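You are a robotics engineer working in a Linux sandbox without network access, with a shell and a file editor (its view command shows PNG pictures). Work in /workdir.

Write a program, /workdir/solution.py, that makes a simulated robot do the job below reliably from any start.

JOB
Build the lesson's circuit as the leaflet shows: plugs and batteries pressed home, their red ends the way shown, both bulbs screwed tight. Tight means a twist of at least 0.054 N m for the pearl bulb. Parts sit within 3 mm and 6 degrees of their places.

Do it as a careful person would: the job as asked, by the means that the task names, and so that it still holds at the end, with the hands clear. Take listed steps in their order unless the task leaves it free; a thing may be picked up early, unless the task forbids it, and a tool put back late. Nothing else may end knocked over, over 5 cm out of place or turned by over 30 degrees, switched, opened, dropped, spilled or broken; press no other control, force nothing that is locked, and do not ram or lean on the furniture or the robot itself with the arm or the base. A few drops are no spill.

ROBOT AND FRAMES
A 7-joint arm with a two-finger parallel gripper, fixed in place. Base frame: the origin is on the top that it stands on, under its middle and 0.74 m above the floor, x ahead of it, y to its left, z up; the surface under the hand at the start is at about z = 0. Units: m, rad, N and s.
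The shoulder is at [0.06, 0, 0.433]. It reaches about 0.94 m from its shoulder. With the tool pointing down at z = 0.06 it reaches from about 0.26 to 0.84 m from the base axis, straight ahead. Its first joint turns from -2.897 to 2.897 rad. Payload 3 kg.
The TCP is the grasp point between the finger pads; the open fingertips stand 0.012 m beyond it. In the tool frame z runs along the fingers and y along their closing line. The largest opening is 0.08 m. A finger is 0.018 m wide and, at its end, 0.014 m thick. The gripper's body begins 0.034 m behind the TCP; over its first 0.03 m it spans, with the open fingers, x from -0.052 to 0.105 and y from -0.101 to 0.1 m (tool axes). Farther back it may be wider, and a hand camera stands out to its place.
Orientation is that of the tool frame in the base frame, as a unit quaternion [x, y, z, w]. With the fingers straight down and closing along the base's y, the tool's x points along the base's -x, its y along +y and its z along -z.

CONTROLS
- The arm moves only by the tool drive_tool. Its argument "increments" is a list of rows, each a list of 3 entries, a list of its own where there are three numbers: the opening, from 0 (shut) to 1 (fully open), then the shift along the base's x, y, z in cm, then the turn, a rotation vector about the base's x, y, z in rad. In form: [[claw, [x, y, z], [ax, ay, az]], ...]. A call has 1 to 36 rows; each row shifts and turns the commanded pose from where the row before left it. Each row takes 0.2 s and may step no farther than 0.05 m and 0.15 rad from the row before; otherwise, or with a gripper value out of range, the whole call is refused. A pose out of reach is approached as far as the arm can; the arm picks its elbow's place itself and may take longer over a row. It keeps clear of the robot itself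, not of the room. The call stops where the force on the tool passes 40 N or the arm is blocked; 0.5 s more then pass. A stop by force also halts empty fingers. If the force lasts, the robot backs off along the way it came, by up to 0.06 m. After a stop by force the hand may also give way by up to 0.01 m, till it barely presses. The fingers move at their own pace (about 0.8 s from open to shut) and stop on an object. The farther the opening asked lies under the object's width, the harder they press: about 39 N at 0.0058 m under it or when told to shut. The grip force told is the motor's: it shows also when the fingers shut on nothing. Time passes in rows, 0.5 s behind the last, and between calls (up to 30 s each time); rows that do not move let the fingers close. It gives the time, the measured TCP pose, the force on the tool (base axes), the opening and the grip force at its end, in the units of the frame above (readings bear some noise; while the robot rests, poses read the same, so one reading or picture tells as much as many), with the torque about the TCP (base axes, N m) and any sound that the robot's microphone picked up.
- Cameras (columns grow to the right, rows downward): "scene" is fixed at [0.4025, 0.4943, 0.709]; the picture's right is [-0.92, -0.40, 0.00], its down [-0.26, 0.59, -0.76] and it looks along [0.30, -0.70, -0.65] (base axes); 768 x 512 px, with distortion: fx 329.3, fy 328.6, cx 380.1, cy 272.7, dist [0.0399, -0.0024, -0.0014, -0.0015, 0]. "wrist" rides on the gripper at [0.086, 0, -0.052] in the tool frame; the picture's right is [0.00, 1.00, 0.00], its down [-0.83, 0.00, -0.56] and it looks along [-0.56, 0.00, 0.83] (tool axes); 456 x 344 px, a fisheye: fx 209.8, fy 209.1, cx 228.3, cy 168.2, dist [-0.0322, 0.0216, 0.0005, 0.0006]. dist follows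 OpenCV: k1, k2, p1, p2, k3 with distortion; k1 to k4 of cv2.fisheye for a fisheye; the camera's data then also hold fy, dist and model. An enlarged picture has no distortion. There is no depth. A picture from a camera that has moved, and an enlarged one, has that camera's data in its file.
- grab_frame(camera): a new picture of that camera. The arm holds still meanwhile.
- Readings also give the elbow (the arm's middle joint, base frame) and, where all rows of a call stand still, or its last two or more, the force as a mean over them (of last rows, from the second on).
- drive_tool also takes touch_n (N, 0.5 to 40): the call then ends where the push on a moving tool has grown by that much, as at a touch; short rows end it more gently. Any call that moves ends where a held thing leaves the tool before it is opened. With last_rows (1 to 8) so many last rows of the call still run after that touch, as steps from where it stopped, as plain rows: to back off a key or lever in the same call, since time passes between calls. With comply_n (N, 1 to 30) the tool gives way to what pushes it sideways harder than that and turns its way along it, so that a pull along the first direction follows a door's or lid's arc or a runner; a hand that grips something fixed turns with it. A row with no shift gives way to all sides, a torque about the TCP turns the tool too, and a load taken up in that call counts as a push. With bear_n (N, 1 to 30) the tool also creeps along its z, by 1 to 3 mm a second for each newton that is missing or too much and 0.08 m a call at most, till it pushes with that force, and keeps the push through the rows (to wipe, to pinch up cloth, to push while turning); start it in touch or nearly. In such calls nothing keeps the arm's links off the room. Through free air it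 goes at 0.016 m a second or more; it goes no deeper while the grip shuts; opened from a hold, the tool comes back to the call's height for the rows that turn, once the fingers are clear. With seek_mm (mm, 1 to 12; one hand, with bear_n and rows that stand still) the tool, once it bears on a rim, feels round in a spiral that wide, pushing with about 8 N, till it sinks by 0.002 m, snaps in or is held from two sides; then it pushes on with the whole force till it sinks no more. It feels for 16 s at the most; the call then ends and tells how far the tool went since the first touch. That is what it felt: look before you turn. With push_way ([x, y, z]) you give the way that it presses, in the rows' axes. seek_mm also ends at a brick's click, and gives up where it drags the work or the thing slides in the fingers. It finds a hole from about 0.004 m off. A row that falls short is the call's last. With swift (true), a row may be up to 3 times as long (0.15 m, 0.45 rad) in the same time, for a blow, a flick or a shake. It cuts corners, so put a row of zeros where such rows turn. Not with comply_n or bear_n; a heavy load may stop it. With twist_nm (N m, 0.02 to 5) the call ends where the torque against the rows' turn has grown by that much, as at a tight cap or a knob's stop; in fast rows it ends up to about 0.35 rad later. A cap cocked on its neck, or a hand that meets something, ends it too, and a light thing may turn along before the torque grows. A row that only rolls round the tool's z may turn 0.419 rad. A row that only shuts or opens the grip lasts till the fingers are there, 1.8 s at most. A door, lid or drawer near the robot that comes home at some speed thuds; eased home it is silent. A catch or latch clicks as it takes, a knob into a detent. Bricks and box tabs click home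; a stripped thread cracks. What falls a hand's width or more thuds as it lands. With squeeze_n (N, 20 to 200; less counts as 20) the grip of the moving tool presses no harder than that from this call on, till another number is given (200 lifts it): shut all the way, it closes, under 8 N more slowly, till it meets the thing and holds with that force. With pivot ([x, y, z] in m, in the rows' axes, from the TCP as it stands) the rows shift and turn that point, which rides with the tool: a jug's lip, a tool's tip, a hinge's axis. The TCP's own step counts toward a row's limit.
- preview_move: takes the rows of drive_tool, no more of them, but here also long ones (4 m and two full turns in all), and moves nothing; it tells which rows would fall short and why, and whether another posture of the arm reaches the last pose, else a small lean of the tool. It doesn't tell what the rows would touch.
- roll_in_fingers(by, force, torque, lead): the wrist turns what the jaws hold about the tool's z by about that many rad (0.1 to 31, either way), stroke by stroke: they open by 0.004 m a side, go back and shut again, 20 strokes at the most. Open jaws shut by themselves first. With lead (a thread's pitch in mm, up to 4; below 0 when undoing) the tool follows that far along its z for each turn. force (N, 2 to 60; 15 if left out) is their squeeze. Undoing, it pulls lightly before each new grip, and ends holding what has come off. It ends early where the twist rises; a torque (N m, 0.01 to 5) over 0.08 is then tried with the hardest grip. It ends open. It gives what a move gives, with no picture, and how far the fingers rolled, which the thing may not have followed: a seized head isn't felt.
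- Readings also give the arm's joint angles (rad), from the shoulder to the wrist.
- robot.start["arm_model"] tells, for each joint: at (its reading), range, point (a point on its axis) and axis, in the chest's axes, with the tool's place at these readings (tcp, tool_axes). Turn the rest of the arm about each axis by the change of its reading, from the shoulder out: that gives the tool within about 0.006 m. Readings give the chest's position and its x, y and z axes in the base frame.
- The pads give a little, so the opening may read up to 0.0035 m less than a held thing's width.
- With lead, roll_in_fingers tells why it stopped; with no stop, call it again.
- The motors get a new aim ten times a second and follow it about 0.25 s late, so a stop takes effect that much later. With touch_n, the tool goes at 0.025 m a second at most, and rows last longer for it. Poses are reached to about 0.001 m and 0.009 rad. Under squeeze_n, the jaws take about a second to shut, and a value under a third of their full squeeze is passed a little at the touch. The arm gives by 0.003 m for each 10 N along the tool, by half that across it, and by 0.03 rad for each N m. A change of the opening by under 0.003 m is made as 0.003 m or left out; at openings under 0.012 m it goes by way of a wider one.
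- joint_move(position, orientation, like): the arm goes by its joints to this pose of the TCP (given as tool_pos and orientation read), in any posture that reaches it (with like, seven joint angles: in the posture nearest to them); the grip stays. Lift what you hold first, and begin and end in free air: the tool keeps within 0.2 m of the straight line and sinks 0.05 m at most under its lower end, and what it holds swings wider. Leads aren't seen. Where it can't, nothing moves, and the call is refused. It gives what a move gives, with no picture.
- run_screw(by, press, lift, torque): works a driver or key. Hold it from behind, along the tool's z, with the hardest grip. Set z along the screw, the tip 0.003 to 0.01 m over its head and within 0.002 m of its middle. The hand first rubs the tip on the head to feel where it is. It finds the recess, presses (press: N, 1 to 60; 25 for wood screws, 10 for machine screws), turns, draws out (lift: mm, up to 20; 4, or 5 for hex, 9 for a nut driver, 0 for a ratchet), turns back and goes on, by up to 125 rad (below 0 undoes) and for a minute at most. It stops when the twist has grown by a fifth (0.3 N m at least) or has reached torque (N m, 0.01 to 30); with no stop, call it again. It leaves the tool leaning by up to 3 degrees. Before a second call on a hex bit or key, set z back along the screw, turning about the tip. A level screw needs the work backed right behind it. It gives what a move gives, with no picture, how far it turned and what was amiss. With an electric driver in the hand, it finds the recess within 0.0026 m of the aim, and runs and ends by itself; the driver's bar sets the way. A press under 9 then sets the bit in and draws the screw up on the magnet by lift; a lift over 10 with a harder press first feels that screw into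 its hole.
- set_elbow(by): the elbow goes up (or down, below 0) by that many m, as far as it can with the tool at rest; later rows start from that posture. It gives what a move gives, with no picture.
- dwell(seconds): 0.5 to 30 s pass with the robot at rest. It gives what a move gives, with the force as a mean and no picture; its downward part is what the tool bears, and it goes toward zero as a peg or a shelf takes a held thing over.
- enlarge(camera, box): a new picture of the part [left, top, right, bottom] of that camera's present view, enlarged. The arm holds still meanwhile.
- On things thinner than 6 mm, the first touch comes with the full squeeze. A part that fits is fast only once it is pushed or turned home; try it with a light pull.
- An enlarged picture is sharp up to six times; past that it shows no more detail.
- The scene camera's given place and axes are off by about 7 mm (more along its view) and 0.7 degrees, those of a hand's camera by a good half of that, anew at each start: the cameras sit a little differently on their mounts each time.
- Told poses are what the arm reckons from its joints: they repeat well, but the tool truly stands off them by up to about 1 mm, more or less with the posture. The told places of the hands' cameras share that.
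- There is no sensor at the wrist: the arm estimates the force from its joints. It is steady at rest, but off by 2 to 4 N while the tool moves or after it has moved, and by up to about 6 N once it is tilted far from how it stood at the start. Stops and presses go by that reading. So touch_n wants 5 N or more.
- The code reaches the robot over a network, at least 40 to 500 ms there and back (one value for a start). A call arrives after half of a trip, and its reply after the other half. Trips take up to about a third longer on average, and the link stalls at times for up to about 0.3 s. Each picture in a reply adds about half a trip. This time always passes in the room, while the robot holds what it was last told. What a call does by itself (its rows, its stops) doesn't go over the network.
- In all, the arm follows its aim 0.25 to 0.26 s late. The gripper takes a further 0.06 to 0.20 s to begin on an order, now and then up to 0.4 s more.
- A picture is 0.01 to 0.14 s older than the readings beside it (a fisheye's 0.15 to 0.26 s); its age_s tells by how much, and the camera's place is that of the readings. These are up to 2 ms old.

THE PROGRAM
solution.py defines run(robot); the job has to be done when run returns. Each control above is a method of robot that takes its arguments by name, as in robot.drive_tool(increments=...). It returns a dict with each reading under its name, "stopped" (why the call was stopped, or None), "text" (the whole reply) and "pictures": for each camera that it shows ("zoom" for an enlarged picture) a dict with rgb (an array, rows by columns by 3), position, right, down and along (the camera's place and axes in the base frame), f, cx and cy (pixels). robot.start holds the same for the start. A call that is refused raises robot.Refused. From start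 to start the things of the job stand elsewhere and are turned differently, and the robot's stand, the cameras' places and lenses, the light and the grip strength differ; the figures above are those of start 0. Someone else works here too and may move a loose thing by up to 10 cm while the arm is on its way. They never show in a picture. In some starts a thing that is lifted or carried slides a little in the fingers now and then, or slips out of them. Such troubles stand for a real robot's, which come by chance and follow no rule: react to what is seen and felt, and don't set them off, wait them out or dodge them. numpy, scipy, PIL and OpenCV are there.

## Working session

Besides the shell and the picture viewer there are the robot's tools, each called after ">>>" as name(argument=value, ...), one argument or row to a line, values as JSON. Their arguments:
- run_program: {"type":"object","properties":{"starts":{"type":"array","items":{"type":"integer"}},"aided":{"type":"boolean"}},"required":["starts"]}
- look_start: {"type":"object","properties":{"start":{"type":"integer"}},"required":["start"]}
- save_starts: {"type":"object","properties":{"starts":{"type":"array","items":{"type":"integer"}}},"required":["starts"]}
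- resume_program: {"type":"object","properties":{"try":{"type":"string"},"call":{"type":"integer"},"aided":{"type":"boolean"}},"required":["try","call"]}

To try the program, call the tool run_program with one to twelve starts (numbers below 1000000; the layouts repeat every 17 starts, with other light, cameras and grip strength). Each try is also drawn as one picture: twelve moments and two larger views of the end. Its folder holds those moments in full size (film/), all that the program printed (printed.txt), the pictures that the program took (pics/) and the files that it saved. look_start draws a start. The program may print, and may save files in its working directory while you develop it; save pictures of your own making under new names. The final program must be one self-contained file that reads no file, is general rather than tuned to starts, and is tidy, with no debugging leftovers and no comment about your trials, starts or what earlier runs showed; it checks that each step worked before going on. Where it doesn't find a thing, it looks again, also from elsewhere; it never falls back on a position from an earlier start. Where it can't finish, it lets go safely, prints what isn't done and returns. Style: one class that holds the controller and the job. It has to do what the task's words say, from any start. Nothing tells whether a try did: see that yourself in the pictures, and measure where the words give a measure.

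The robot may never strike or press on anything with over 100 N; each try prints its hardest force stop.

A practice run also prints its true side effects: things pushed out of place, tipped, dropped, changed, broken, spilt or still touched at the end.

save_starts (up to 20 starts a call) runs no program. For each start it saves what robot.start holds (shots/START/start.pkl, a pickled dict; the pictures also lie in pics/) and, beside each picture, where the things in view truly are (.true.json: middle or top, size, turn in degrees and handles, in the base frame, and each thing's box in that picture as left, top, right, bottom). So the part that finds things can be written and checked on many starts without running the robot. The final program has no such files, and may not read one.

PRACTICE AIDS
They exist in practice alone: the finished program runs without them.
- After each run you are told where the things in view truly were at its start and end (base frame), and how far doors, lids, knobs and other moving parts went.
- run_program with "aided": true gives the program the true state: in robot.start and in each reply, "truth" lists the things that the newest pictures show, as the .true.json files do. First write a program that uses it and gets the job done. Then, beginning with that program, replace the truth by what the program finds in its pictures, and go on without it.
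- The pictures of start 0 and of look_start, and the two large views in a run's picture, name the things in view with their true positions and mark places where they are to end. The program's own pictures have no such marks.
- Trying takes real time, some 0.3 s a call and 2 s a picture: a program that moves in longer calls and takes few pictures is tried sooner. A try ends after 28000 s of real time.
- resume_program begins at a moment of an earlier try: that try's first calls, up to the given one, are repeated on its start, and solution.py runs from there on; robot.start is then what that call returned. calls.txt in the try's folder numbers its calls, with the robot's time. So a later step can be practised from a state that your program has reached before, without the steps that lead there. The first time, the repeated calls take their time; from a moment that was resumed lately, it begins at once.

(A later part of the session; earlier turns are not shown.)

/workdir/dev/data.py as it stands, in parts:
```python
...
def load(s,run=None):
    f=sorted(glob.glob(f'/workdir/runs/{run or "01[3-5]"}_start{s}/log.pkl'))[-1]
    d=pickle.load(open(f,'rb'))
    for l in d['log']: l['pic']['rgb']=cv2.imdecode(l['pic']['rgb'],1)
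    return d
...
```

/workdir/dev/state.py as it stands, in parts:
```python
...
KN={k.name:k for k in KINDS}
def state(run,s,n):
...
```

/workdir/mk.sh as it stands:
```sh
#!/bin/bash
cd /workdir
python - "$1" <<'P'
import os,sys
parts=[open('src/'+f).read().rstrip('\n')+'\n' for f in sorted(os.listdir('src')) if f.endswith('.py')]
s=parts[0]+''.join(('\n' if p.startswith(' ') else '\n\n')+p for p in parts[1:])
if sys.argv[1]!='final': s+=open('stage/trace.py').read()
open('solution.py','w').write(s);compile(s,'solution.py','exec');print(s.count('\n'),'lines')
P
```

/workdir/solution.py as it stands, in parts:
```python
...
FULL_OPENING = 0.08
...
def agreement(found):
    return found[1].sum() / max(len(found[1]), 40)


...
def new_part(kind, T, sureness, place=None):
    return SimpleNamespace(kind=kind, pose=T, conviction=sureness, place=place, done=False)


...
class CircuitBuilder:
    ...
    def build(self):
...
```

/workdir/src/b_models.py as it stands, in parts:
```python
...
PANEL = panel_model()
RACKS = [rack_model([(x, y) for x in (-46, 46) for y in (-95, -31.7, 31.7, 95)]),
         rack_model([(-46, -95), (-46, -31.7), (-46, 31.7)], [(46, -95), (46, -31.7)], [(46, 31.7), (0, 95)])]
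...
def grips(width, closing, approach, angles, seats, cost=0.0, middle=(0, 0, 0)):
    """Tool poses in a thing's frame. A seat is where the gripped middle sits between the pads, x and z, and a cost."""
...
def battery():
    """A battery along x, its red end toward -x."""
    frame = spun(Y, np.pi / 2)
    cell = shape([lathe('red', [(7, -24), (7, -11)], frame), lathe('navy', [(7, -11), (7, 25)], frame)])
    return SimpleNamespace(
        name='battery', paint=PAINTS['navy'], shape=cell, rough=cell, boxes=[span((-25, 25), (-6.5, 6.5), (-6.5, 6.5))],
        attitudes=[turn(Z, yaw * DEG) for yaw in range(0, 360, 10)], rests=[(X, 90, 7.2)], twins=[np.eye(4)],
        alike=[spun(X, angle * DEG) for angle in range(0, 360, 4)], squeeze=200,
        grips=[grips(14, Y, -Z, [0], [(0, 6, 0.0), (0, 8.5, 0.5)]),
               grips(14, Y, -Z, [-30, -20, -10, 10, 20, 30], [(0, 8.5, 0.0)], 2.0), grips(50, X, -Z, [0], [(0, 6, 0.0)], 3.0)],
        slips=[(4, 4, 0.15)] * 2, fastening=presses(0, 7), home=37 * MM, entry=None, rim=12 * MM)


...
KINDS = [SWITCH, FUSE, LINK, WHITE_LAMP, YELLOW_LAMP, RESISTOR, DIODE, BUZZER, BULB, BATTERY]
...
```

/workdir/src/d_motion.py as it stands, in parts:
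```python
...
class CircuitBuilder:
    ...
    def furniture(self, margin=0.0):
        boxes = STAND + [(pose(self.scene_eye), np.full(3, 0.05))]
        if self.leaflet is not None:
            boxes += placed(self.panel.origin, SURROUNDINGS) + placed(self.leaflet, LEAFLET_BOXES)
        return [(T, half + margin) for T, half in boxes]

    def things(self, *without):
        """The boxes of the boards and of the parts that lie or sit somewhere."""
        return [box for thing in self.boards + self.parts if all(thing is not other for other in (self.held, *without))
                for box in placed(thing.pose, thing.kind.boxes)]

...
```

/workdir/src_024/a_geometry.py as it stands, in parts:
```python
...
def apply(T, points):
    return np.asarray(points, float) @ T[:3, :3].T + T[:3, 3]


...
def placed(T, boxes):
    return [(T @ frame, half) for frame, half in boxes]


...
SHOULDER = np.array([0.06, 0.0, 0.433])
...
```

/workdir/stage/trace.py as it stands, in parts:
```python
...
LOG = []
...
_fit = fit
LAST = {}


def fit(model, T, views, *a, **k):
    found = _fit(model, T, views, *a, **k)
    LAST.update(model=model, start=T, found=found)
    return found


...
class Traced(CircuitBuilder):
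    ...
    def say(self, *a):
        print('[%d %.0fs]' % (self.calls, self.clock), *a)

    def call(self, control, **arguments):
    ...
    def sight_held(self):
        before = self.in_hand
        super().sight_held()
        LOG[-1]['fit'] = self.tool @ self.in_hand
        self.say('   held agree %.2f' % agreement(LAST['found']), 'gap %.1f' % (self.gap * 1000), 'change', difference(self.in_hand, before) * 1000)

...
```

```bash
cd /workdir/runs; grep -B8 -A8 "passed\|40 N\|over 40" 025_start2/trace.txt 025_start27/trace.txt | cut -c1-210 | head -90; grep -h "stopped in" 025*/trace.txt | cut -d' ' -f3- | sed 's/.*stopped in row [0-9]*://' | cut -c1-50 | sort | uniq -c; cat ../dev/mc_new.txt
```

```text
025_start2/trace.txt-[425 764s]    push True steps 7 peak 13 above home 0.0
025_start2/trace.txt-[426 766s] PICK yellow lamp w54 v35 at [179.8   5.1  42.7] arm 3.9 
025_start2/trace.txt-[434 781s]    confirm agree 0.75 n 119 moved [ 0.2  0.8 -0.  -0.9 -0.5  3.5]
025_start2/trace.txt-[436 785s]    lower left 0.6 F [ 1.3  1.9 -2. ]
025_start2/trace.txt-[440 790s]    held agree 0.87 gap 53.2 change [ 0.2  0.5  0.  -2.3 -0.1  2. ]
025_start2/trace.txt-[440 790s] PUT entry v35 at [312.8 168.1  54.4] arm 1.2
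025_start2/trace.txt-[447 801s]    held agree 0.18 gap 53.2 change [-0.1 -0.8  0.2  1.7 -0.  -0.1]
025_start2/trace.txt-[448 801s]    board agree 0.96 n 1126 moved [-0.2 -0.2 -0.1 -0.3  1.6  1.9]
025_start2/trace.txt:[451 806s]       drive_tool z 61.9 F [-3.6  1.9 -1.1] gap 53.2 stopped in row 4: the force on the tool passed its limit at 40 N (the  []   
025_start2/trace.txt-[451 806s]    lower left 7.5 F [-3.6  1.9 -1.1]
025_start2/trace.txt-[452 809s]       drive_tool z 51.8 F [-1.6  1.9  2.4] gap 53.2 stopped in row 2: it sank and bears again, or is held from two sides;  [-0.2  0.  -5.4]   
025_start2/trace.txt-[454 813s] PRESS yellow lamp
025_start2/trace.txt-[454 813s]    fastening v0 arm 0.8
025_start2/trace.txt-[459 819s]    confirm agree 0.77 n 132 moved [ 0.   0.1 -0.  -0.2 -2.9  3.1]
025_start2/trace.txt-[462 824s]    lower left 0.1 F [-0.8  2.7 -0.5]
025_start2/trace.txt-[467 828s]       drive_tool z 58.3 F [-4.   3.2  9.8] gap 23.8 None []  snap 
025_start2/trace.txt-[468 829s]    push True steps 5 peak 11 above home 0.4
--
025_start2/trace.txt-[486 862s]    held agree 0.21 gap 53.5 change [ 0.4 -1.2  0.4  1.4  2.7  0.5]
025_start2/trace.txt-[487 862s]    board agree 0.89 n 1716 moved [-0.3 -0.  -0.2  0.6  0.8  0.3]
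025_start2/trace.txt-[490 868s]       drive_tool z 52.7 F [-1.4  1.2  3.3] gap 53.5 stopped in row 4: the force on the tool changed by as much as was aske []   
025_start2/trace.txt-[490 868s]    lower left 3.1 F [-1.4  1.2  3.3]
025_start2/trace.txt-[492 870s] PRESS resistor
025_start2/trace.txt-[492 870s]    fastening v0 arm 0.2
025_start2/trace.txt-[498 879s]    confirm agree 0.85 n 172 moved [ 0.3  0.2  1.  -1.2 11.1  0.1]
025_start2/trace.txt-[500 882s]    lower left 0.3 F [-1.2  1.3 -1.2]
025_start2/trace.txt:[510 891s]       drive_tool z 58.0 F [-1.7  1.   0.5] gap 24.4 stopped in row 1: the force on the tool passed its limit at 54 N (the  []  snap 
025_start2/trace.txt-[511 892s]    push True steps 10 peak 23 above home -1.0
025_start2/trace.txt-[512 894s] PICK diode w54 v0 at [235.4 492.9  41.1] arm 0.0 
025_start2/trace.txt-[516 898s]    confirm agree 0.61 n 167 moved [-0.3 -0.5 -0.1  0.7  1.5 -4.1]
025_start2/trace.txt-[518 902s]    lower left -0.4 F [-0.8  1.3 -0.9]
025_start2/trace.txt-[522 907s]    held agree 0.24 gap 53.2 change [ 0.   0.6 -0.1  1.9  0.1  3.6]
025_start2/trace.txt-[522 907s] PUT home ^0 at [263.3 258.2  45.4] arm 0.6
025_start2/trace.txt-[527 914s]    held agree 0.25 gap 53.2 change [-0.1  0.1  0.2 -1.2  0.1 -0.3]
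025_start2/trace.txt-[528 914s]    board agree 0.82 n 100 moved [ 0.1 -0.1 -0.3 -0.7 -0.1 -0.4]
--
025_start27/trace.txt-[555 1021s]    confirm agree 0.89 n 171 moved [ 0.2 -0.3 -0.1  1.  -3.2 -1.1]
025_start27/trace.txt-[558 1026s]    lower left -0.7 F [ 0.6 -0.3 -0.1]
025_start27/trace.txt-[562 1031s]    held agree 0.91 gap 53.3 change [ 0.   0.2  0.1 -1.   0.2  2. ]
025_start27/trace.txt-[562 1031s] PUT home v0 at [269.7 183.7  45.1] arm 1.0
025_start27/trace.txt-[568 1039s]    held agree 0.90 gap 53.3 change [-0.2  0.2  0.2 -1.2 -0.2 -1.4]
025_start27/trace.txt-[569 1039s]    board agree 0.92 n 191 moved [-0.3 -0.6  0.1  1.  -0.2  0.4]
025_start27/trace.txt-[571 1042s]       drive_tool z 54.9 F [0.5 0.3 1.8] gap 53.3 stopped in row 3: the force on the tool changed by as much as was aske []   
025_start27/trace.txt-[571 1042s]    lower left 2.4 F [0.5 0.3 1.8]
025_start27/trace.txt:[578 1049s]       drive_tool z 45.2 F [ 0.7 -0.8 -0.3] gap 53.3 stopped in row 1: the force on the tool passed its limit at 44 N (the  []  snap 
025_start27/trace.txt-[579 1050s]    push True steps 7 peak 18 above home -0.3
025_start27/trace.txt-[581 1053s] PICK diode w54 v4 at [237.8 344.5  41.2] arm 0.2 
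025_start27/trace.txt-[586 1060s]    confirm agree 0.60 n 167 moved [-0.4  0.2 -0.1  0.6  1.6 -1.5]
025_start27/trace.txt-[588 1064s]    lower left 0.9 F [ 0.9 -1.2  0.9]
025_start27/trace.txt-[592 1069s]    held agree 0.25 gap 53.3 change [ 0.  -0.8  0.   0.2  0.1  0.8]
025_start27/trace.txt-[592 1069s] PUT entry v4 at [268.1  95.1  53.3] arm 2.2
025_start27/trace.txt-[597 1078s]    held agree 0.31 gap 53.3 change [-0.2  0.3  0.   1.8  0.1  0.4]
025_start27/trace.txt-[598 1078s]    board agree 0.78 n 97 moved [-0.3 -0.1 -0.1  0.5 -0.3  1.2]
     10  it sank and bears again, or is held from two side
     44  the force on the tool changed by as much as was a
      1  the force on the tool passed its limit at 40 N (t
      1  the force on the tool passed its limit at 44 N (t
      1  the force on the tool passed its limit at 54 N (t
      1  the held thing left the tool; the commanded pose 
back link {'nofit': 6, 'grip': 10, 'P38 grip': 2, 'R42 shove': 1, 'P34 grip': 1} time max 7
back bulb {'P14 P30 grip': 3, 'grip': 7, 'P14 P26 grip': 1, 'P38 grip': 3, 'P10 P30 grip': 1, 'bgrip': 1, 'bbgrip': 1, 'R22 P10 grip': 1, 'shove': 1, 'P42 grip': 1} time max 59
back battery {'P14 P30 bbb stuck': 1, 'bbbshove': 1, 'grip': 2, 'P14 P26 bbbgrip': 1, 'P34 bbb stuck': 1, 'P30 bshove': 1, 'P10 P38 bbb stuck': 1, 'P30 bbbshove': 1, 'P26 bshove': 1, 'R18 P30 bgrip': 1, 'P14 P30 bgrip': 1, 'P30 shove': 1, 'P14 P22 bbbgrip': 1, 'P38 bbb stuck': 1, 'P42 bbb stuck': 1, 'P10 P30 bgrip': 1, 'R42 shove': 1, 'shove': 1, 'P38 grip': 1} time max 9
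side link {'grip': 11, 'R14 P18 shove': 1, 'P22 bbb stuck': 1, 'P26 bbb stuck': 1, 'R38 grip': 1, 'R22 P18 bbb stuck': 1, 'R10 P18 bbb stuck': 1, 'R18 P14 bbgrip': 1, 'P30 grip': 1, 'P14 bbb stuck': 1} time max 13
side bulb {'grip': 16, 'R30 P14 grip': 1, 'R38 P18 grip': 1, 'R34 P14 grip': 1, 'P42 bbb stuck': 1} time max 55
side battery {'R38 grip': 3, 'P26 shove': 1, 'R14 P14 shove': 1, 'R10 P18 grip': 1, 'P30 bbshove': 2, 'P30 grip': 2, 'shove': 2, 'P26 bbgrip': 1, 'P14 P34 bbb stuck': 1, 'grip': 3, 'R10 grip': 1, 'P30 bbbshove': 1, 'bbbgrip': 1} time max 10
panel link {'grip': 17, 'shove': 2, 'bbb stuck': 1} time max 8
panel bulb {'grip': 20} time max 50
panel battery {'grip': 17, 'bgrip': 1, 'bbb stuck': 1, 'bbbshove': 1} time max 13
any link {'grip': 12, 'bbb stuck': 4, 'R30 bbb stuck': 1, 'P14 bbb stuck': 1, 'shove': 2} time max 43
any bulb {'grip': 15, 'bgrip': 1, 'bbb stuck': 2, 'P14 shove': 1, 'R22 bbbgrip': 1} time max 75
any battery {'grip': 15, 'bbb stuck': 2, 'R30 P22 bbb stuck': 1, 'R14 grip': 1, 'shove': 1} time max 7
```

```bash
cd /workdir/dev; cat > mcview.py <<'E'
from mc import *
R=pickle.load(open(sys.argv[1],'rb'))
bad=[r for r in R if 'stuck' in r[1] and (len(sys.argv)<3 or r[0][2] in sys.argv[2:])]
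ims=[]
for a,r,t,T in bad[:20]:
    (s,n),name,zone,seed=a; b=state(24,s,n)
    im=np.full((400,400,3),255,np.uint8)
    def px(p): return (np.c_[200-(p[:,1]-T[1,3])*700,200-(p[:,0]-T[0,3])*700]).astype(np.int32)
    sg=np.array(list(itertools.product((-1,1),repeat=3)))
    def box(F,h,c,fill=True):
        P=apply(F,sg*h); H=cv2.convexHull(px(P))
        cv2.fillConvexPoly(im,H,c) if fill else None
        cv2.polylines(im,[H],True,(0,0,0))
    for F,h in b.furniture()[:3]: box(F,h,(200,200,255))
    for F,h in b.furniture()[4:]: box(F,h,(220,255,220))
    for F,h in b.things(): box(F,h,(200,200,200))
    for F,h in b.clutter: box(F,h,(255,200,150))
    for F,h in placed(T,KN[name].boxes): box(F,h,(0,0,255))
    cv2.circle(im,tuple(px(SHOULDER[None])[0].tolist()),int(.066*700),(255,0,0))
    cv2.putText(im,f'{s} {name} {zone} {seed} {r}',(3,15),0,.5,(0,0,0),1)
    cv2.rectangle(im,(0,0),(399,399),(0,0,0))
    ims.append(im)
while len(ims)%5: ims.append(0*ims[0])
cv2.imwrite('/workdir/pics/a.png',np.vstack([np.hstack(ims[i:i+5]) for i in range(0,len(ims),5)]))
print(len(bad))
E
python mcview.py mc2.pkl side any panel
```

```text
20
```

View /workdir/pics/a.png

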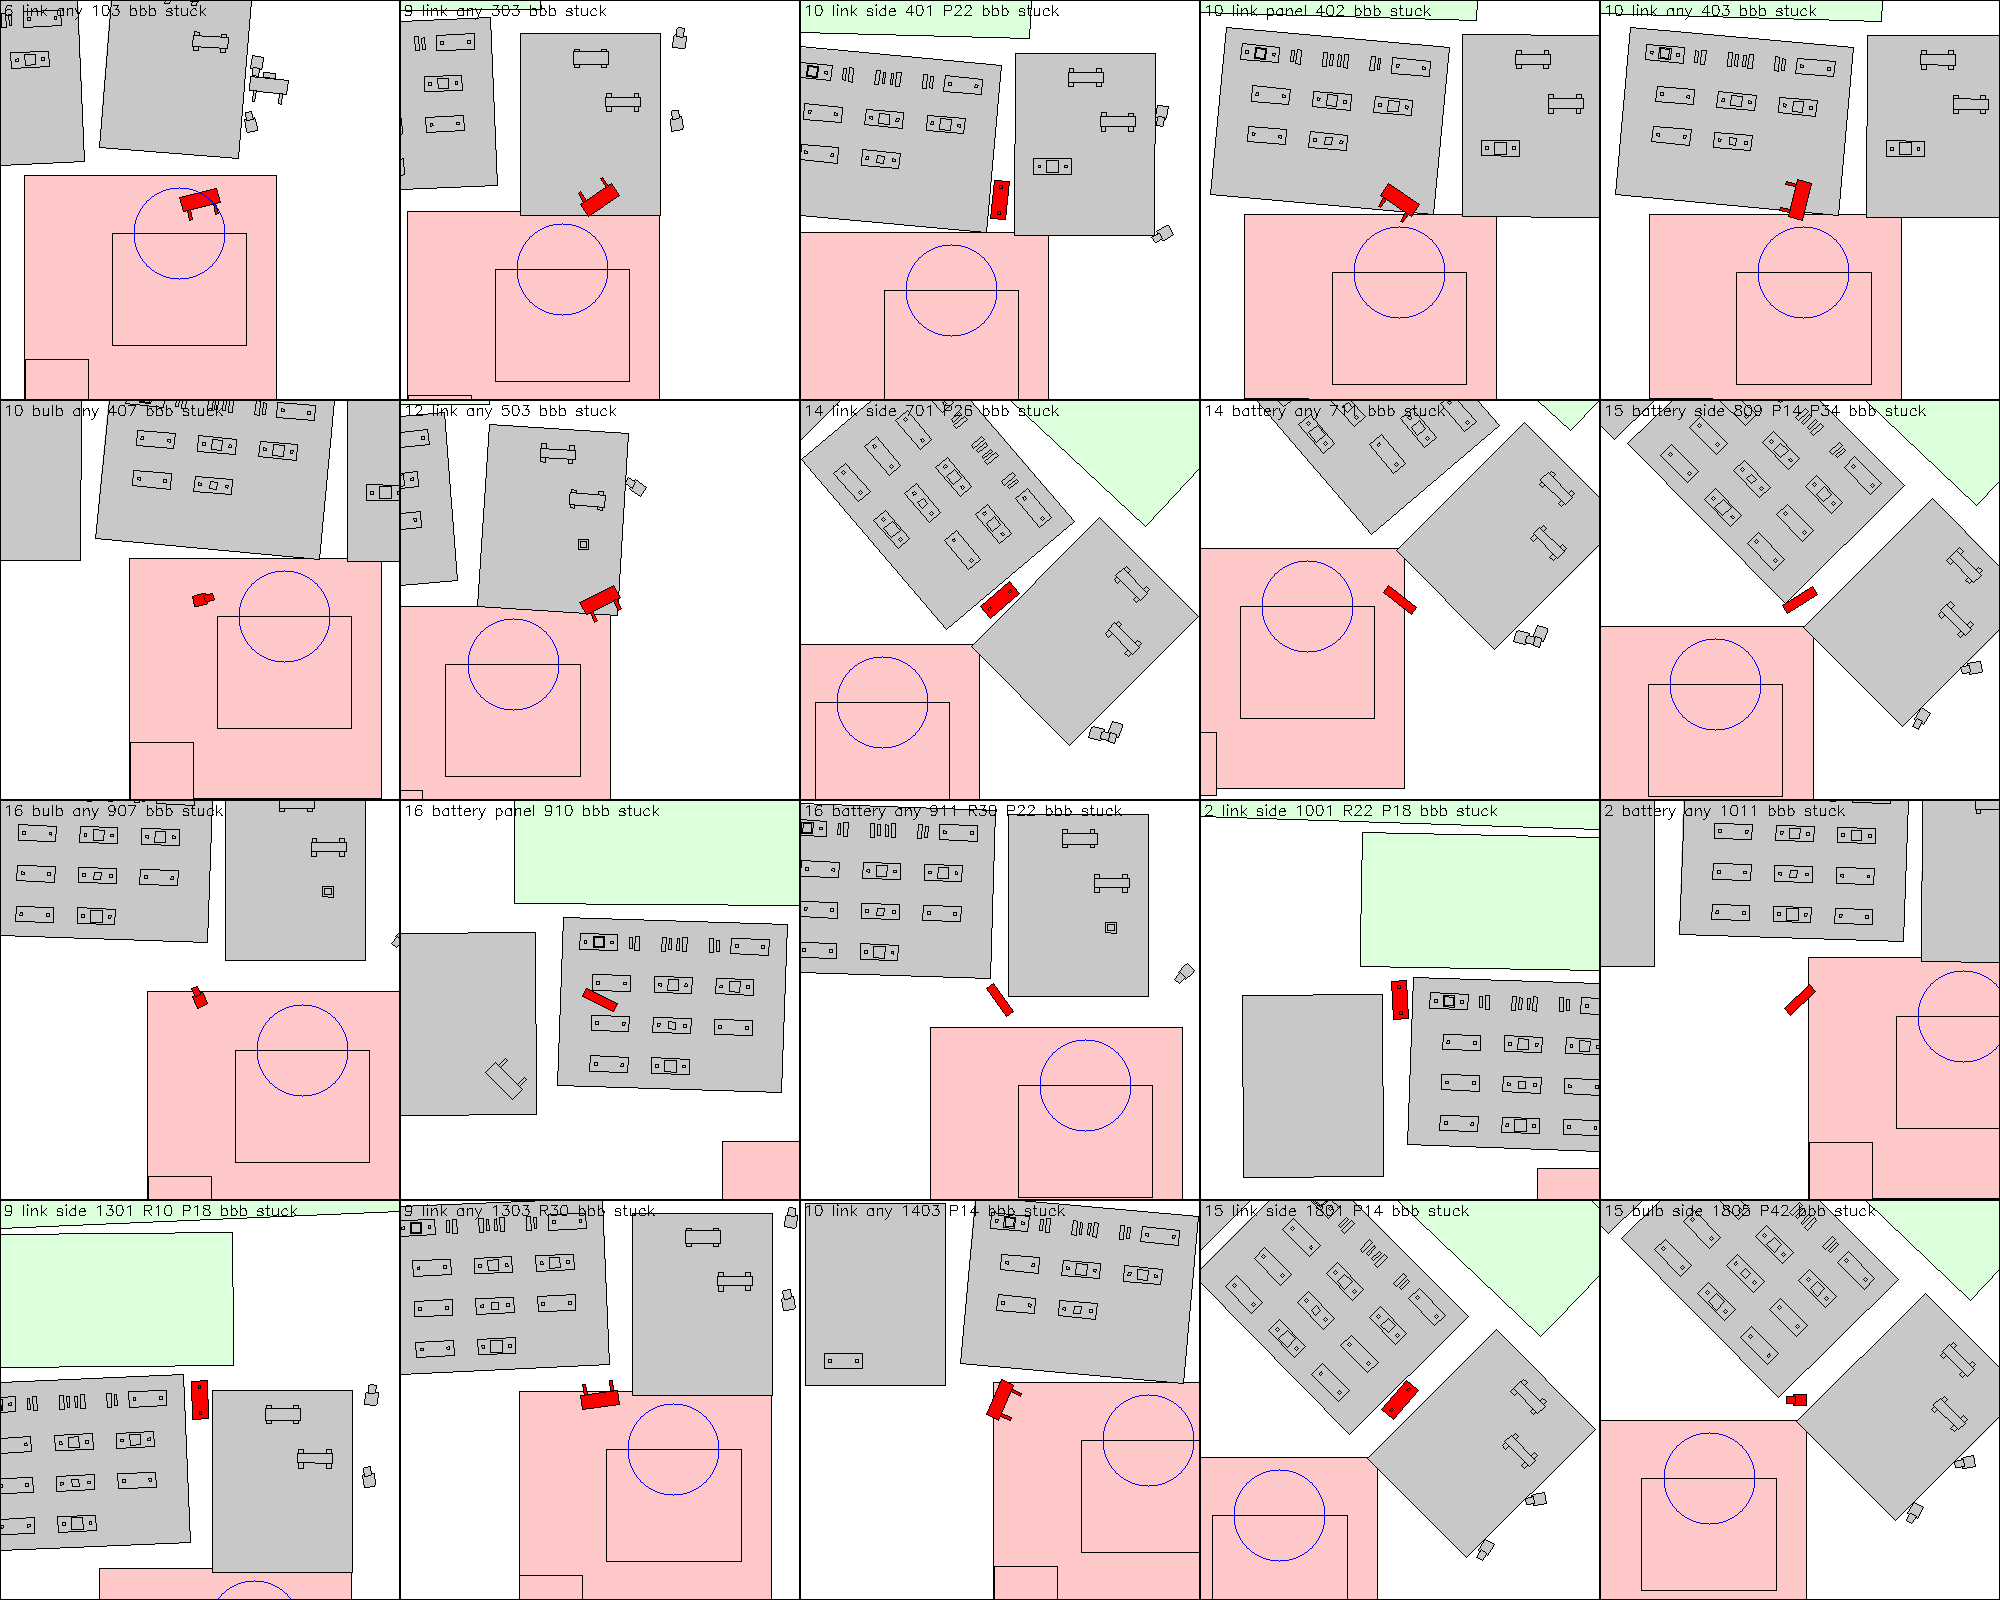

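```bash
cd /workdir; python - <<'E'
def sub(f,a,b,n=1):
    s=open(f).read(); assert s.count(a)==n,(f,a,s.count(a)); open(f,'w').write(s.replace(a,b))
sub('src/b_models.py',"""[(0, 8.5, 0.0)], 2.0), grips(50, X, -Z, [0], [(0, 6, 0.0)], 3.0)],""","""[(0, 8.5, 0.0)], 2.0),
               grips(50, X, -Z, [0], [(x, 7.5, abs(x) / 3) for x in (0, -4, 4, -7, 7)], 3.0)],""")
sub('stage/trace.py',"""        self.say('   held agree %.2f' % agreement(LAST['found']),""","""        self.say('   held agree %.2f' % max([agreement(f) for f in FITS[-60:] if np.allclose(f[0], LOG[-1]['fit'])] + [0]),""")
sub('stage/trace.py',"""    LAST.update(model=model, start=T, found=found)
""","""    LAST.update(model=model, start=T, found=found)
    FITS[:] = FITS[-60:] + [found]
""")
sub('stage/trace.py',"LAST = {}\n","LAST, FITS = {}, []\n")
E
sed -n 955,965p runs/024_start2/calls.txt
cat > stage/resume.py <<'E'


def run(robot):
    start = pickle.load(open('/workdir/shots/%d/start.pkl' % SHOT, 'rb'))
    now = robot.start
    b = Traced(SimpleNamespace(start=start))
    b.robot = robot
    b.call('dwell', seconds=0.5)
    b.aim, b.claw = b.tool, b.gap / FULL_OPENING
    L = pickle.load(open(LOGFILE, 'rb'))
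    l = min(L, key=lambda l: abs(l['n'] - CALL))
    b.boards = [SimpleNamespace(kind=k, pose=o, origin=o) for k, o in zip([PANEL] + RACKS, l['boards'])]
    b.panel, b.leaflet, b.clutter, b.gain, b.fix, b.surveyed = b.boards[0], l['leaflet'], l['clutter'], l['gain'], l['fix'], True
    KN = {k.name: k for k in KINDS}
    for name, T in l['parts']:
        p = new_part(KN[name], T, 5)
        for pl in b.places:
            if pl.kind is p.kind and np.linalg.norm((b.panel.pose @ pl.pose)[:3, 3] - T[:3, 3]) < .012:
                p.place, p.done = pl, True
        b.parts.append(p)
    PREPARE(b)
    try:
        b.build()
    except Exception:
        print(traceback.format_exc()[-1500:])
    pickle.dump(LOG, open('log.pkl', 'wb'))
E
./mk.sh; cat stage/resume.py >> solution.py; cat >> solution.py <<'E'
SHOT, LOGFILE, CALL = 2, '/workdir/runs/024_start2/log.pkl', 962
def PREPARE(b):
    b.last_seen = np.array([0.42, 0.24, 0.0])
E
```

```text
955 1849.8 s joint_move
956 1850.9 s dwell
957 1851.1 s enlarge
958 1861.1 s joint_move
959 1862.3 s dwell
960 1862.4 s enlarge
961 1864.7 s joint_move
962 1865.8 s dwell
963 1866.0 s enlarge
964 1867.7 s joint_move
965 1868.9 s dwell
2065 lines
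```

>>> resume_program(
  try="024_start2",
  call=961,
  aided=true,
)

```text
start 2: the program ran to its end; ended at 2846 s after 550 calls; force stops 6, the hardest at 40 N; side effects: none; picture: runs/026_start2/film.png
truly, at the start (base frame, m): circuit panel middle [0.293, 0.258, 0.021], turned -91.0 degrees; push switch plug middle [0.3, 0.494, 0.029], turned -90.0 degrees; fuse plug middle [0.236, 0.586, 0.025], turned -90.0 degrees; link plug middle [0.193, 0.69, 0.011], turned -22.0 degrees; white lamp plug middle [0.148, -0.164, 0.011], turned 147.0 degrees; yellow lamp plug middle [0.173, 0.006, 0.03], turned -90.0 degrees; resistor plug middle [0.074, 0.577, 0.011], turned -55.0 degrees; diode plug middle [0.236, 0.494, 0.03], turned -90.0 degrees; link plug middle [0.294, 0.68, 0.011], turned -52.0 degrees; resistor plug middle [0.379, 0.68, 0.011], turned 24.0 degrees; buzzer plug middle [0.236, 0.006, 0.028], turned -90.0 degrees; link plug middle [0.363, 0.586, 0.025], turned -90.0 degrees; pearl bulb middle [0.235, -0.155, 0.007], turned -80.0 degrees; pearl bulb middle [0.309, -0.151, 0.007], turned 91.0 degrees; battery middle [0.3, -0.086, 0.029], turned -90.0 degrees; battery middle [0.363, -0.04, 0.029], turned -90.0 degrees
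truly, at the end (base frame, m): circuit panel middle [0.257, 0.264, 0.021], turned -88.0 degrees; push switch plug middle [0.34, 0.375, 0.034], turned -88.0 degrees; fuse plug middle [0.348, 0.159, 0.029], turned 92.0 degrees; link plug middle [0.231, 0.175, 0.029], turned 92.0 degrees; white lamp plug middle [0.286, 0.265, 0.035], turned -88.0 degrees; yellow lamp plug middle [0.289, 0.177, 0.034], turned 92.0 degrees; resistor plug middle [0.225, 0.351, 0.029], turned 92.0 degrees; diode plug middle [0.228, 0.264, 0.035], turned -88.0 degrees; link plug middle [0.173, 0.173, 0.029], turned -88.0 degrees; resistor plug middle [0.167, 0.349, 0.029], turned 92.0 degrees; buzzer plug middle [0.17, 0.261, 0.032], turned -88.0 degrees; link plug middle [0.283, 0.353, 0.029], turned -88.0 degrees; pearl bulb middle [0.286, 0.265, 0.063], turned -177.0 degrees; pearl bulb middle [0.289, 0.178, 0.062], turned -118.0 degrees; battery middle [0.345, 0.233, 0.038], turned -88.0 degrees; battery middle [0.343, 0.301, 0.038], turned -88.0 degrees
left -0.7 F [-0.4  2.2  0.4]
[480 2744s]       roll_in_fingers z 68.8 F [-1.7  2.3 -1.6] gap 24.9 the twist at the wrist rose to the torque asked for []   15.341
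[481 2756s]       roll_in_fingers z 68.6 F [-0.2  2.2 -1.3] gap 25.1 the twist at the wrist rose to the torque asked for []   0.035
[482 2758s] PICK battery w14 ^2 at [362.1 -41.7  37.8] arm 0.6 
[486 2763s]    confirm agree 0.60 n 70 moved [-0.3 -0.7 -0.   0.5 -0.3 -2.3]
[488 2767s]    lower left -0.2 F [-1.1  0.4 -0.3]
[492 2771s]    held agree 0.79 gap 12.8 change [ 1.6 -0.4 -0.6 -1.1 17.9  0. ]
[492 2771s] PUT home v4 at [342.8 298.6  44.8] arm 0.4
[499 2781s]    held agree 0.77 gap 12.8 change [ 0.1 -0.   0.3 -2.2 -2.4  2.3]
[500 2781s]    board agree 0.82 n 126 moved [ 0.2  0.2 -0.1  0.   0.2  0.5]
[503 2785s]       drive_tool z 51.3 F [-2.   2.5  0. ] gap 12.8 stopped in row 3: the force on the tool changed by as much as was aske []   
[503 2785s]    lower left 2.3 F [-2.   2.5  0. ]
[507 2788s]       drive_tool z 45.5 F [-0.6  0.7  4.4] gap 12.8 None []  snap 
[508 2790s]    push True steps 4 peak 7 above home 0.5
[510 2793s] PICK battery w14 ^1 at [299.1 -87.1  37.4] arm 1.2 
[515 2800s]    confirm agree 0.60 n 71 moved [-0.4 -0.4 -0.   1.9  0.2  1.4]
[517 2804s]    lower left 0.4 F [0.1 2.4 0.5]
[521 2808s]    held agree 0.74 gap 12.8 change [ 0.9 -0.7 -0.7 -0.2 24.3 -1.9]
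[521 2808s] PUT home v4 at [345.2 232.4  45.2] arm 0.4
[527 2816s]    held agree 0.73 gap 12.8 change [ 0.1 -0.   0.  -0.1  3.9 -0.3]
[528 2816s]    board agree 0.81 n 146 moved [ 0.2  0.1 -0.   0.   0.2  0.4]
[530 2819s]    lower left 1.5 F [-1.4  0.9  4. ]
[533 2822s]       drive_tool z 45.6 F [-0.6 -0.7  6.4] gap 12.5 None []  snap 
[534 2823s]    push True steps 3 peak 6 above home 0.6
[543 2836s]    standing push switch 1.0 agree 0.64
[543 2836s]    standing fuse 0.9 agree 0.59
[543 2836s]    standing link 0.8 agree 0.77
[543 2836s]    standing white lamp 1.8 agree 0.67
[543 2836s]    standing yellow lamp 0.8 agree 0.69
[543 2836s]    standing resistor -0.2 agree 0.38
[543 2836s]    standing diode 0.9 agree 0.74
[543 2836s]    standing link 1.2 agree 0.86
[543 2836s]    standing resistor 0.7 agree 0.42
[543 2836s]    standing buzzer 0.5 agree 0.26
[543 2836s]    standing link 0.4 agree 0.39
[543 2836s]    standing bulb 2.4 agree 0.62
[550 2846s]    standing bulb 1.1 agree 0.77
[550 2846s]    standing bulb 1.2 agree 0.83
[550 2846s]    standing battery -0.4 agree 0.67
[550 2846s]    standing battery 0.7 agree 0.70
```

```bash
cd /workdir; grep -v "^truly" runs/026_start2/printed.txt | head -150 | cut -c1-175
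```

```text
[4 1869s] chart [ -2.1 128.2]
[18 1891s] inspect [ 99.9 130.2] [('link', [422.3, 127.6, 23.2], [-0.06, 0.17, -0.98], 1.8)] lead 1.15
[24 1903s] inspect [ 81.9 130.2] [] lead 1.15
[38 1932s] inspect [117.9 130.2] [('link', [422.2, 122.6, 24.0], [-0.06, 0.13, -0.99], 1.6)] lead 1.15
[45 1946s] inspect [ 5.9 86.2] [] lead 1.14
[52 1962s] inspect [ 63.9 130.2] [] lead 1.14
[59 1975s] inspect [ 45.9 130.2] [] lead 1.14
[67 1990s] inspect [137.9 130.2] [] lead 1.13
[75 2006s] inspect [ 27.9 130.2] [] lead 1.12
[82 2021s] inspect [-110.1  128.2] [] lead 1.09
[91 2037s] inspect [-92.1 130.2] [('bulb', [426.5, 320.5, 8.0], [-0.98, 0.03, 0.19], 2.7)] lead 1.08
[91 2037s] SHOVE v20 [346.4  69.6  33.5] [ 1.2 38.   0. ]
[97 2056s]       drive_tool z 34.6 F [ 0.9  0.7 -0.7] gap 0.0 stopped in row 8: the force on the tool passed its limit at 40 N (the  []   
[97 2056s]    lower left 1.1 F [ 0.9  0.7 -0.7]
[106 2064s]       drive_tool z 39.9 F [ 0.3  0.9 -1.2] gap 0.0 stopped in row 1: the force on the tool passed its limit at 40 N (the  []   
[107 2065s]    went [-0.4 12.   6.2]
[112 2072s]    refind False agree 0.51
[118 2079s] inspect [-82.8 132.1] [('bulb', [426.5, 320.4, 8.1], [-0.97, 0.17, 0.19], 3.9)] lead 0.00
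[118 2079s] SHOVE ^20 [346.4  69.6  33.5] [ 1.2 38.   0. ]
[124 2099s]       drive_tool z 34.4 F [-0.1  0.2 -1.3] gap 0.0 stopped in row 8: the force on the tool changed by as much as was aske []   
[124 2099s]    lower left 0.9 F [-0.1  0.2 -1.3]
[135 2108s]       drive_tool z 39.6 F [-1.   1.1  0.2] gap 0.0 stopped in row 1: the force on the tool passed its limit at 40 N (the  []   
[136 2109s]    went [ 0.4 12.9  6. ]
[140 2115s]    refind False agree 0.52
[147 2124s] inspect [-82.7 132.1] [('bulb', [426.6, 320.2, 8.1], [-0.98, 0.0, 0.19], 2.8)] lead 0.00
[147 2124s] SHOVE ^20 [346.4  69.6  33.5] [ 1.2 38.   0. ]
[151 2140s]    lower left 0.1 F [-1.1  3.8  0. ]
[164 2151s]    went [ 0.4 23.3  4.4]
[168 2157s] !! truth circuit panel [0.291, 0.259, 0.021] tilt 0 yaw -90.0
[168 2157s] !! truth push switch plug [0.379, 0.367, 0.034] tilt 0 yaw -90.0
[168 2157s] !! truth fuse plug [0.378, 0.151, 0.029] tilt 0 yaw 90.0
[168 2157s] !! truth link plug [0.262, 0.171, 0.029] tilt 0 yaw 90.0
[168 2157s] !! truth white lamp plug [0.32, 0.259, 0.035] tilt 1 yaw -90.0
[168 2157s] !! truth yellow lamp plug [0.32, 0.171, 0.034] tilt 0 yaw 90.0
[168 2157s] !! truth resistor plug [0.263, 0.348, 0.029] tilt 0 yaw 90.0
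[168 2157s] !! truth diode plug [0.262, 0.26, 0.035] tilt 0 yaw -90.0
[168 2157s] !! truth link plug [0.204, 0.172, 0.029] tilt 0 yaw -90.0
[168 2157s] !! truth resistor plug [0.205, 0.348, 0.029] tilt 0 yaw 90.0
[168 2157s] !! truth buzzer plug [0.204, 0.26, 0.032] tilt 1 yaw -90.0
[168 2157s] !! truth link plug [0.321, 0.347, 0.029] tilt 1 yaw -90.0
[168 2157s] !! truth pearl bulb [0.32, 0.259, 0.063] tilt 1 yaw -179.0
[168 2157s]    refind True agree 0.14
[193 2194s] inspect [-62.5 135.7] [('bulb', [426.5, 320.5, 7.9], [-0.98, 0.08, 0.19], 4.1)] lead 0.00
[193 2194s] SHOVE v0 [349.2  85.3  31. ] [ 0.2 22.  -0. ]
[198 2211s]    lower left 0.5 F [-0.6  1.4 -0.6]
[208 2220s]    went [ 0.7 17.5  1.9]
[215 2233s] !! truth circuit panel [0.291, 0.271, 0.021] tilt 0 yaw -89.0
[215 2233s] !! truth push switch plug [0.376, 0.381, 0.034] tilt 0 yaw -89.0
[215 2233s] !! truth fuse plug [0.379, 0.164, 0.029] tilt 0 yaw 91.0
[215 2233s] !! truth link plug [0.263, 0.183, 0.029] tilt 0 yaw 91.0
[215 2233s] !! truth white lamp plug [0.32, 0.271, 0.035] tilt 1 yaw -89.0
[215 2233s] !! truth yellow lamp plug [0.321, 0.184, 0.034] tilt 0 yaw 91.0
[215 2233s] !! truth resistor plug [0.26, 0.359, 0.029] tilt 0 yaw 91.0
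[215 2233s] !! truth diode plug [0.262, 0.271, 0.035] tilt 0 yaw -89.0
[215 2233s] !! truth link plug [0.205, 0.182, 0.029] tilt 0 yaw -89.0
[215 2233s] !! truth resistor plug [0.202, 0.358, 0.029] tilt 0 yaw 91.0
[215 2233s] !! truth buzzer plug [0.204, 0.27, 0.032] tilt 1 yaw -89.0
[215 2233s] !! truth link plug [0.318, 0.359, 0.029] tilt 1 yaw -89.0
[215 2233s] !! truth pearl bulb [0.32, 0.271, 0.063] tilt 1 yaw -178.0
[215 2233s]    refind True agree 0.52
[241 2267s] inspect [-48.2 137.5] [('bulb', [426.7, 320.3, 8.0], [-0.98, 0.09, 0.19], 5.3)] lead 0.00
Trying again: the bulb cannot be gripped.
[244 2277s] chart [-48.  137.7]
[251 2287s] inspect [-112.   133.7] [] lead 1.29
[257 2299s] inspect [-94.  131.7] [] lead 1.24
[264 2313s] inspect [-56.  133.7] [('bulb', [426.6, 320.4, 8.0], [-0.98, 0.01, 0.19], 4.6)] lead 1.20
[264 2313s] SHOVE v19 [352.4 441.8  33.5] [  0.6 -42.    0. ]
[268 2329s]       drive_tool z 34.7 F [ 0.4  0.8 -0.4] gap 0.0 stopped in row 8: the force on the tool changed by as much as was aske []   
[268 2329s]    lower left 1.2 F [ 0.4  0.8 -0.4]
[286 2344s]    went [  0.5 -36.4   5.5]
[290 2350s] !! truth circuit panel [0.288, 0.242, 0.021] tilt 0 yaw -92.0
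[290 2350s] !! truth push switch plug [0.378, 0.347, 0.034] tilt 0 yaw -92.0
[290 2350s] !! truth fuse plug [0.371, 0.131, 0.029] tilt 0 yaw 88.0
[290 2350s] !! truth link plug [0.255, 0.155, 0.029] tilt 0 yaw 88.0
[290 2350s] !! truth white lamp plug [0.317, 0.241, 0.035] tilt 1 yaw -92.0
[290 2350s] !! truth yellow lamp plug [0.313, 0.153, 0.034] tilt 0 yaw 88.0
[290 2350s] !! truth resistor plug [0.262, 0.331, 0.029] tilt 0 yaw 88.0
[290 2350s] !! truth diode plug [0.259, 0.244, 0.035] tilt 0 yaw -92.0
[290 2350s] !! truth link plug [0.198, 0.158, 0.029] tilt 0 yaw -92.0
[290 2350s] !! truth resistor plug [0.204, 0.333, 0.029] tilt 0 yaw 88.0
[290 2350s] !! truth buzzer plug [0.201, 0.245, 0.032] tilt 1 yaw -92.0
[290 2350s] !! truth link plug [0.32, 0.329, 0.029] tilt 1 yaw -92.0
[290 2350s] !! truth pearl bulb [0.317, 0.241, 0.063] tilt 1 yaw 179.0
[290 2350s]    refind True agree 0.16
[317 2389s] inspect [-83.8 137.2] [('bulb', [426.7, 320.3, 7.9], [-0.98, -0.0, 0.19], 4.6)] lead 0.00
[317 2389s] SHOVE v20 [345.5  68.9  33.5] [ 1.3 38.  -0. ]
[323 2408s]    lower left 0.8 F [ 0.2  3.2 -0.9]
[339 2422s]    went [ 1.4 29.7  4.1]
[343 2428s] !! truth circuit panel [0.286, 0.266, 0.021] tilt 0 yaw -90.0
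[343 2428s] !! truth push switch plug [0.373, 0.374, 0.034] tilt 0 yaw -90.0
[343 2428s] !! truth fuse plug [0.372, 0.157, 0.029] tilt 0 yaw 90.0
[343 2428s] !! truth link plug [0.256, 0.178, 0.029] tilt 0 yaw 90.0
[343 2428s] !! truth white lamp plug [0.315, 0.265, 0.035] tilt 1 yaw -90.0
[343 2428s] !! truth yellow lamp plug [0.314, 0.178, 0.034] tilt 0 yaw 90.0
[343 2428s] !! truth resistor plug [0.257, 0.354, 0.029] tilt 0 yaw 90.0
[343 2428s] !! truth diode plug [0.257, 0.266, 0.035] tilt 0 yaw -90.0
[343 2428s] !! truth link plug [0.198, 0.178, 0.029] tilt 0 yaw -90.0
[343 2428s] !! truth resistor plug [0.199, 0.354, 0.029] tilt 0 yaw 90.0
[343 2428s] !! truth buzzer plug [0.199, 0.266, 0.032] tilt 1 yaw -90.0
[343 2428s] !! truth link plug [0.315, 0.353, 0.029] tilt 1 yaw -90.0
[343 2428s] !! truth pearl bulb [0.315, 0.265, 0.063] tilt 1 yaw -179.0
[343 2428s]    refind True agree 0.14
[375 2478s] inspect [-55.8 142. ] [('bulb', [426.6, 320.3, 7.9], [-0.98, -0.05, 0.19], 5.5)] lead 0.00
[375 2478s] SHOVE ^0 [415.1 304.6  31. ] [-34.   0.   0.]
[380 2495s]    lower left -0.2 F [-0.2  1.8  0.5]
[395 2508s]    went [-30.1   0.9   1.2]
[399 2513s] !! truth circuit panel [0.257, 0.264, 0.021] tilt 0 yaw -88.0
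[399 2513s] !! truth push switch plug [0.34, 0.375, 0.034] tilt 0 yaw -88.0
[399 2513s] !! truth fuse plug [0.348, 0.159, 0.029] tilt 0 yaw 92.0
[399 2513s] !! truth link plug [0.231, 0.175, 0.029] tilt 0 yaw 92.0
[399 2513s] !! truth white lamp plug [0.286, 0.265, 0.035] tilt 1 yaw -88.0
[399 2513s] !! truth yellow lamp plug [0.289, 0.177, 0.034] tilt 0 yaw 92.0
[399 2513s] !! truth resistor plug [0.225, 0.351, 0.029] tilt 0 yaw 92.0
[399 2513s] !! truth diode plug [0.228, 0.264, 0.035] tilt 0 yaw -88.0
[399 2513s] !! truth link plug [0.173, 0.173, 0.029] tilt 0 yaw -88.0
[399 2513s] !! truth resistor plug [0.167, 0.349, 0.029] tilt 0 yaw 92.0
[399 2513s] !! truth buzzer plug [0.17, 0.261, 0.032] tilt 1 yaw -88.0
[399 2513s] !! truth link plug [0.283, 0.353, 0.029] tilt 1 yaw -88.0
[399 2513s] !! truth pearl bulb [0.286, 0.265, 0.063] tilt 1 yaw -177.0
[399 2513s]    refind True agree 0.16
[425 2549s] inspect [-51.2 172.5] [('bulb', [426.7, 320.3, 8.0], [-0.97, -0.14, 0.19], 5.0)] lead 0.00
[425 2549s] PICK bulb w27 v10 at [417.2 315.6  13.2] arm 0.3 
[430 2583s]    confirm agree 0.88 n 93 moved [-0.2 -0.1  0.   0.4 -0.  20.5]
[433 2588s]    lower left 0.5 F [-1.   2.3  0.7]
[437 2593s]    held agree 0.66 gap 26.4 change [ 0.5 -0.3  0.4  0.1  2.   0.7]
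[437 2593s] PUT patch v4 at [302.8 497.6  38.2] arm 0.0
[440 2618s]    lower left 0.2 F [-1.1  1.3  0.2]
[445 2624s] !! truth pearl bulb [0.308, 0.502, 0.029] tilt 79 yaw 4.0
[449 2630s] inspect [-240.5   60. ] [('bulb', [306.9, 506.0, 29.9], [-0.98, -0.01, 0.19], 4.6)] lead 0.00
[449 2630s] PICK bulb w17 ^38 at [306.8 507.3  39.5] arm 0.1 
[453 2643s]    confirm agree 0.72 n 93 moved [ 0.3 -0.2 -0.   0.5 -0.1  7.3]
[455 2646s]    lower left 0.3 F [-0.7  2.8 -0.4]
[459 2651s]    held agree 0.69 gap 14.7 change [ 0.1  0.2  0.7  1.9 -0.5 -1.2]
[459 2651s] PUT entry v39 at [294.5 169.3  74.6] arm 0.5
[465 2662s]    held agree 0.64 gap 14.7 change [-0.1  0.1 -0.5  0.5 -0.  -0.1]
[466 2662s]    board agree 0.61 n 160 moved [ 0.2  1.  -0.3 -0.   0.6 -2.4]
[468 2665s]       drive_tool z 73.8 F [ 2.2  1.1 -1.4] gap 14.7 stopped in row 3: the force on the tool changed by as much as was aske []   
[468 2665s]    lower left -0.1 F [ 2.2  1.1 -1.4]
[470 2669s] SCREW
[470 2669s]    fastening ^0 arm 0.7
[475 2675s]    confirm agree 0.73 n 65 moved [ 0.2 -0.   0.9 -1.   0.2 10. ]
[478 2680s]    lower left -0.7 F [-0.4  2.2  0.4]
[480 2744s]       roll_in_fingers z 68.8 F [-1.7  2.3 -1.6] gap 24.9 the twist at the wrist rose to the torque asked for []   15.341
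[481 2756s]       roll_in_fingers z 68.6 F [-0.2  2.2 -1.3] gap 25.1 the twist at the wrist rose to the torque asked for []   0.035
[482 2758s] PICK battery w14 ^2 at [362.1 -41.7  37.8] arm 0.6 
[486 2763s]    confirm agree 0.60 n 70 moved [-0.3 -0.7 -0.   0.5 -0.3 -2.3]
[488 2767s]    lower left -0.2 F [-1.1  0.4 -0.3]
[492 2771s]    held agree 0.79 gap 12.8 change [ 1.6 -0.4 -0.6 -1.1 17.9  0. ]
[492 2771s] PUT home v4 at [342.8 298.6  44.8] arm 0.4
[499 2781s]    held agree 0.77 gap 12.8 change [ 0.1 -0.   0.3 -2.2 -2.4  2.3]
```

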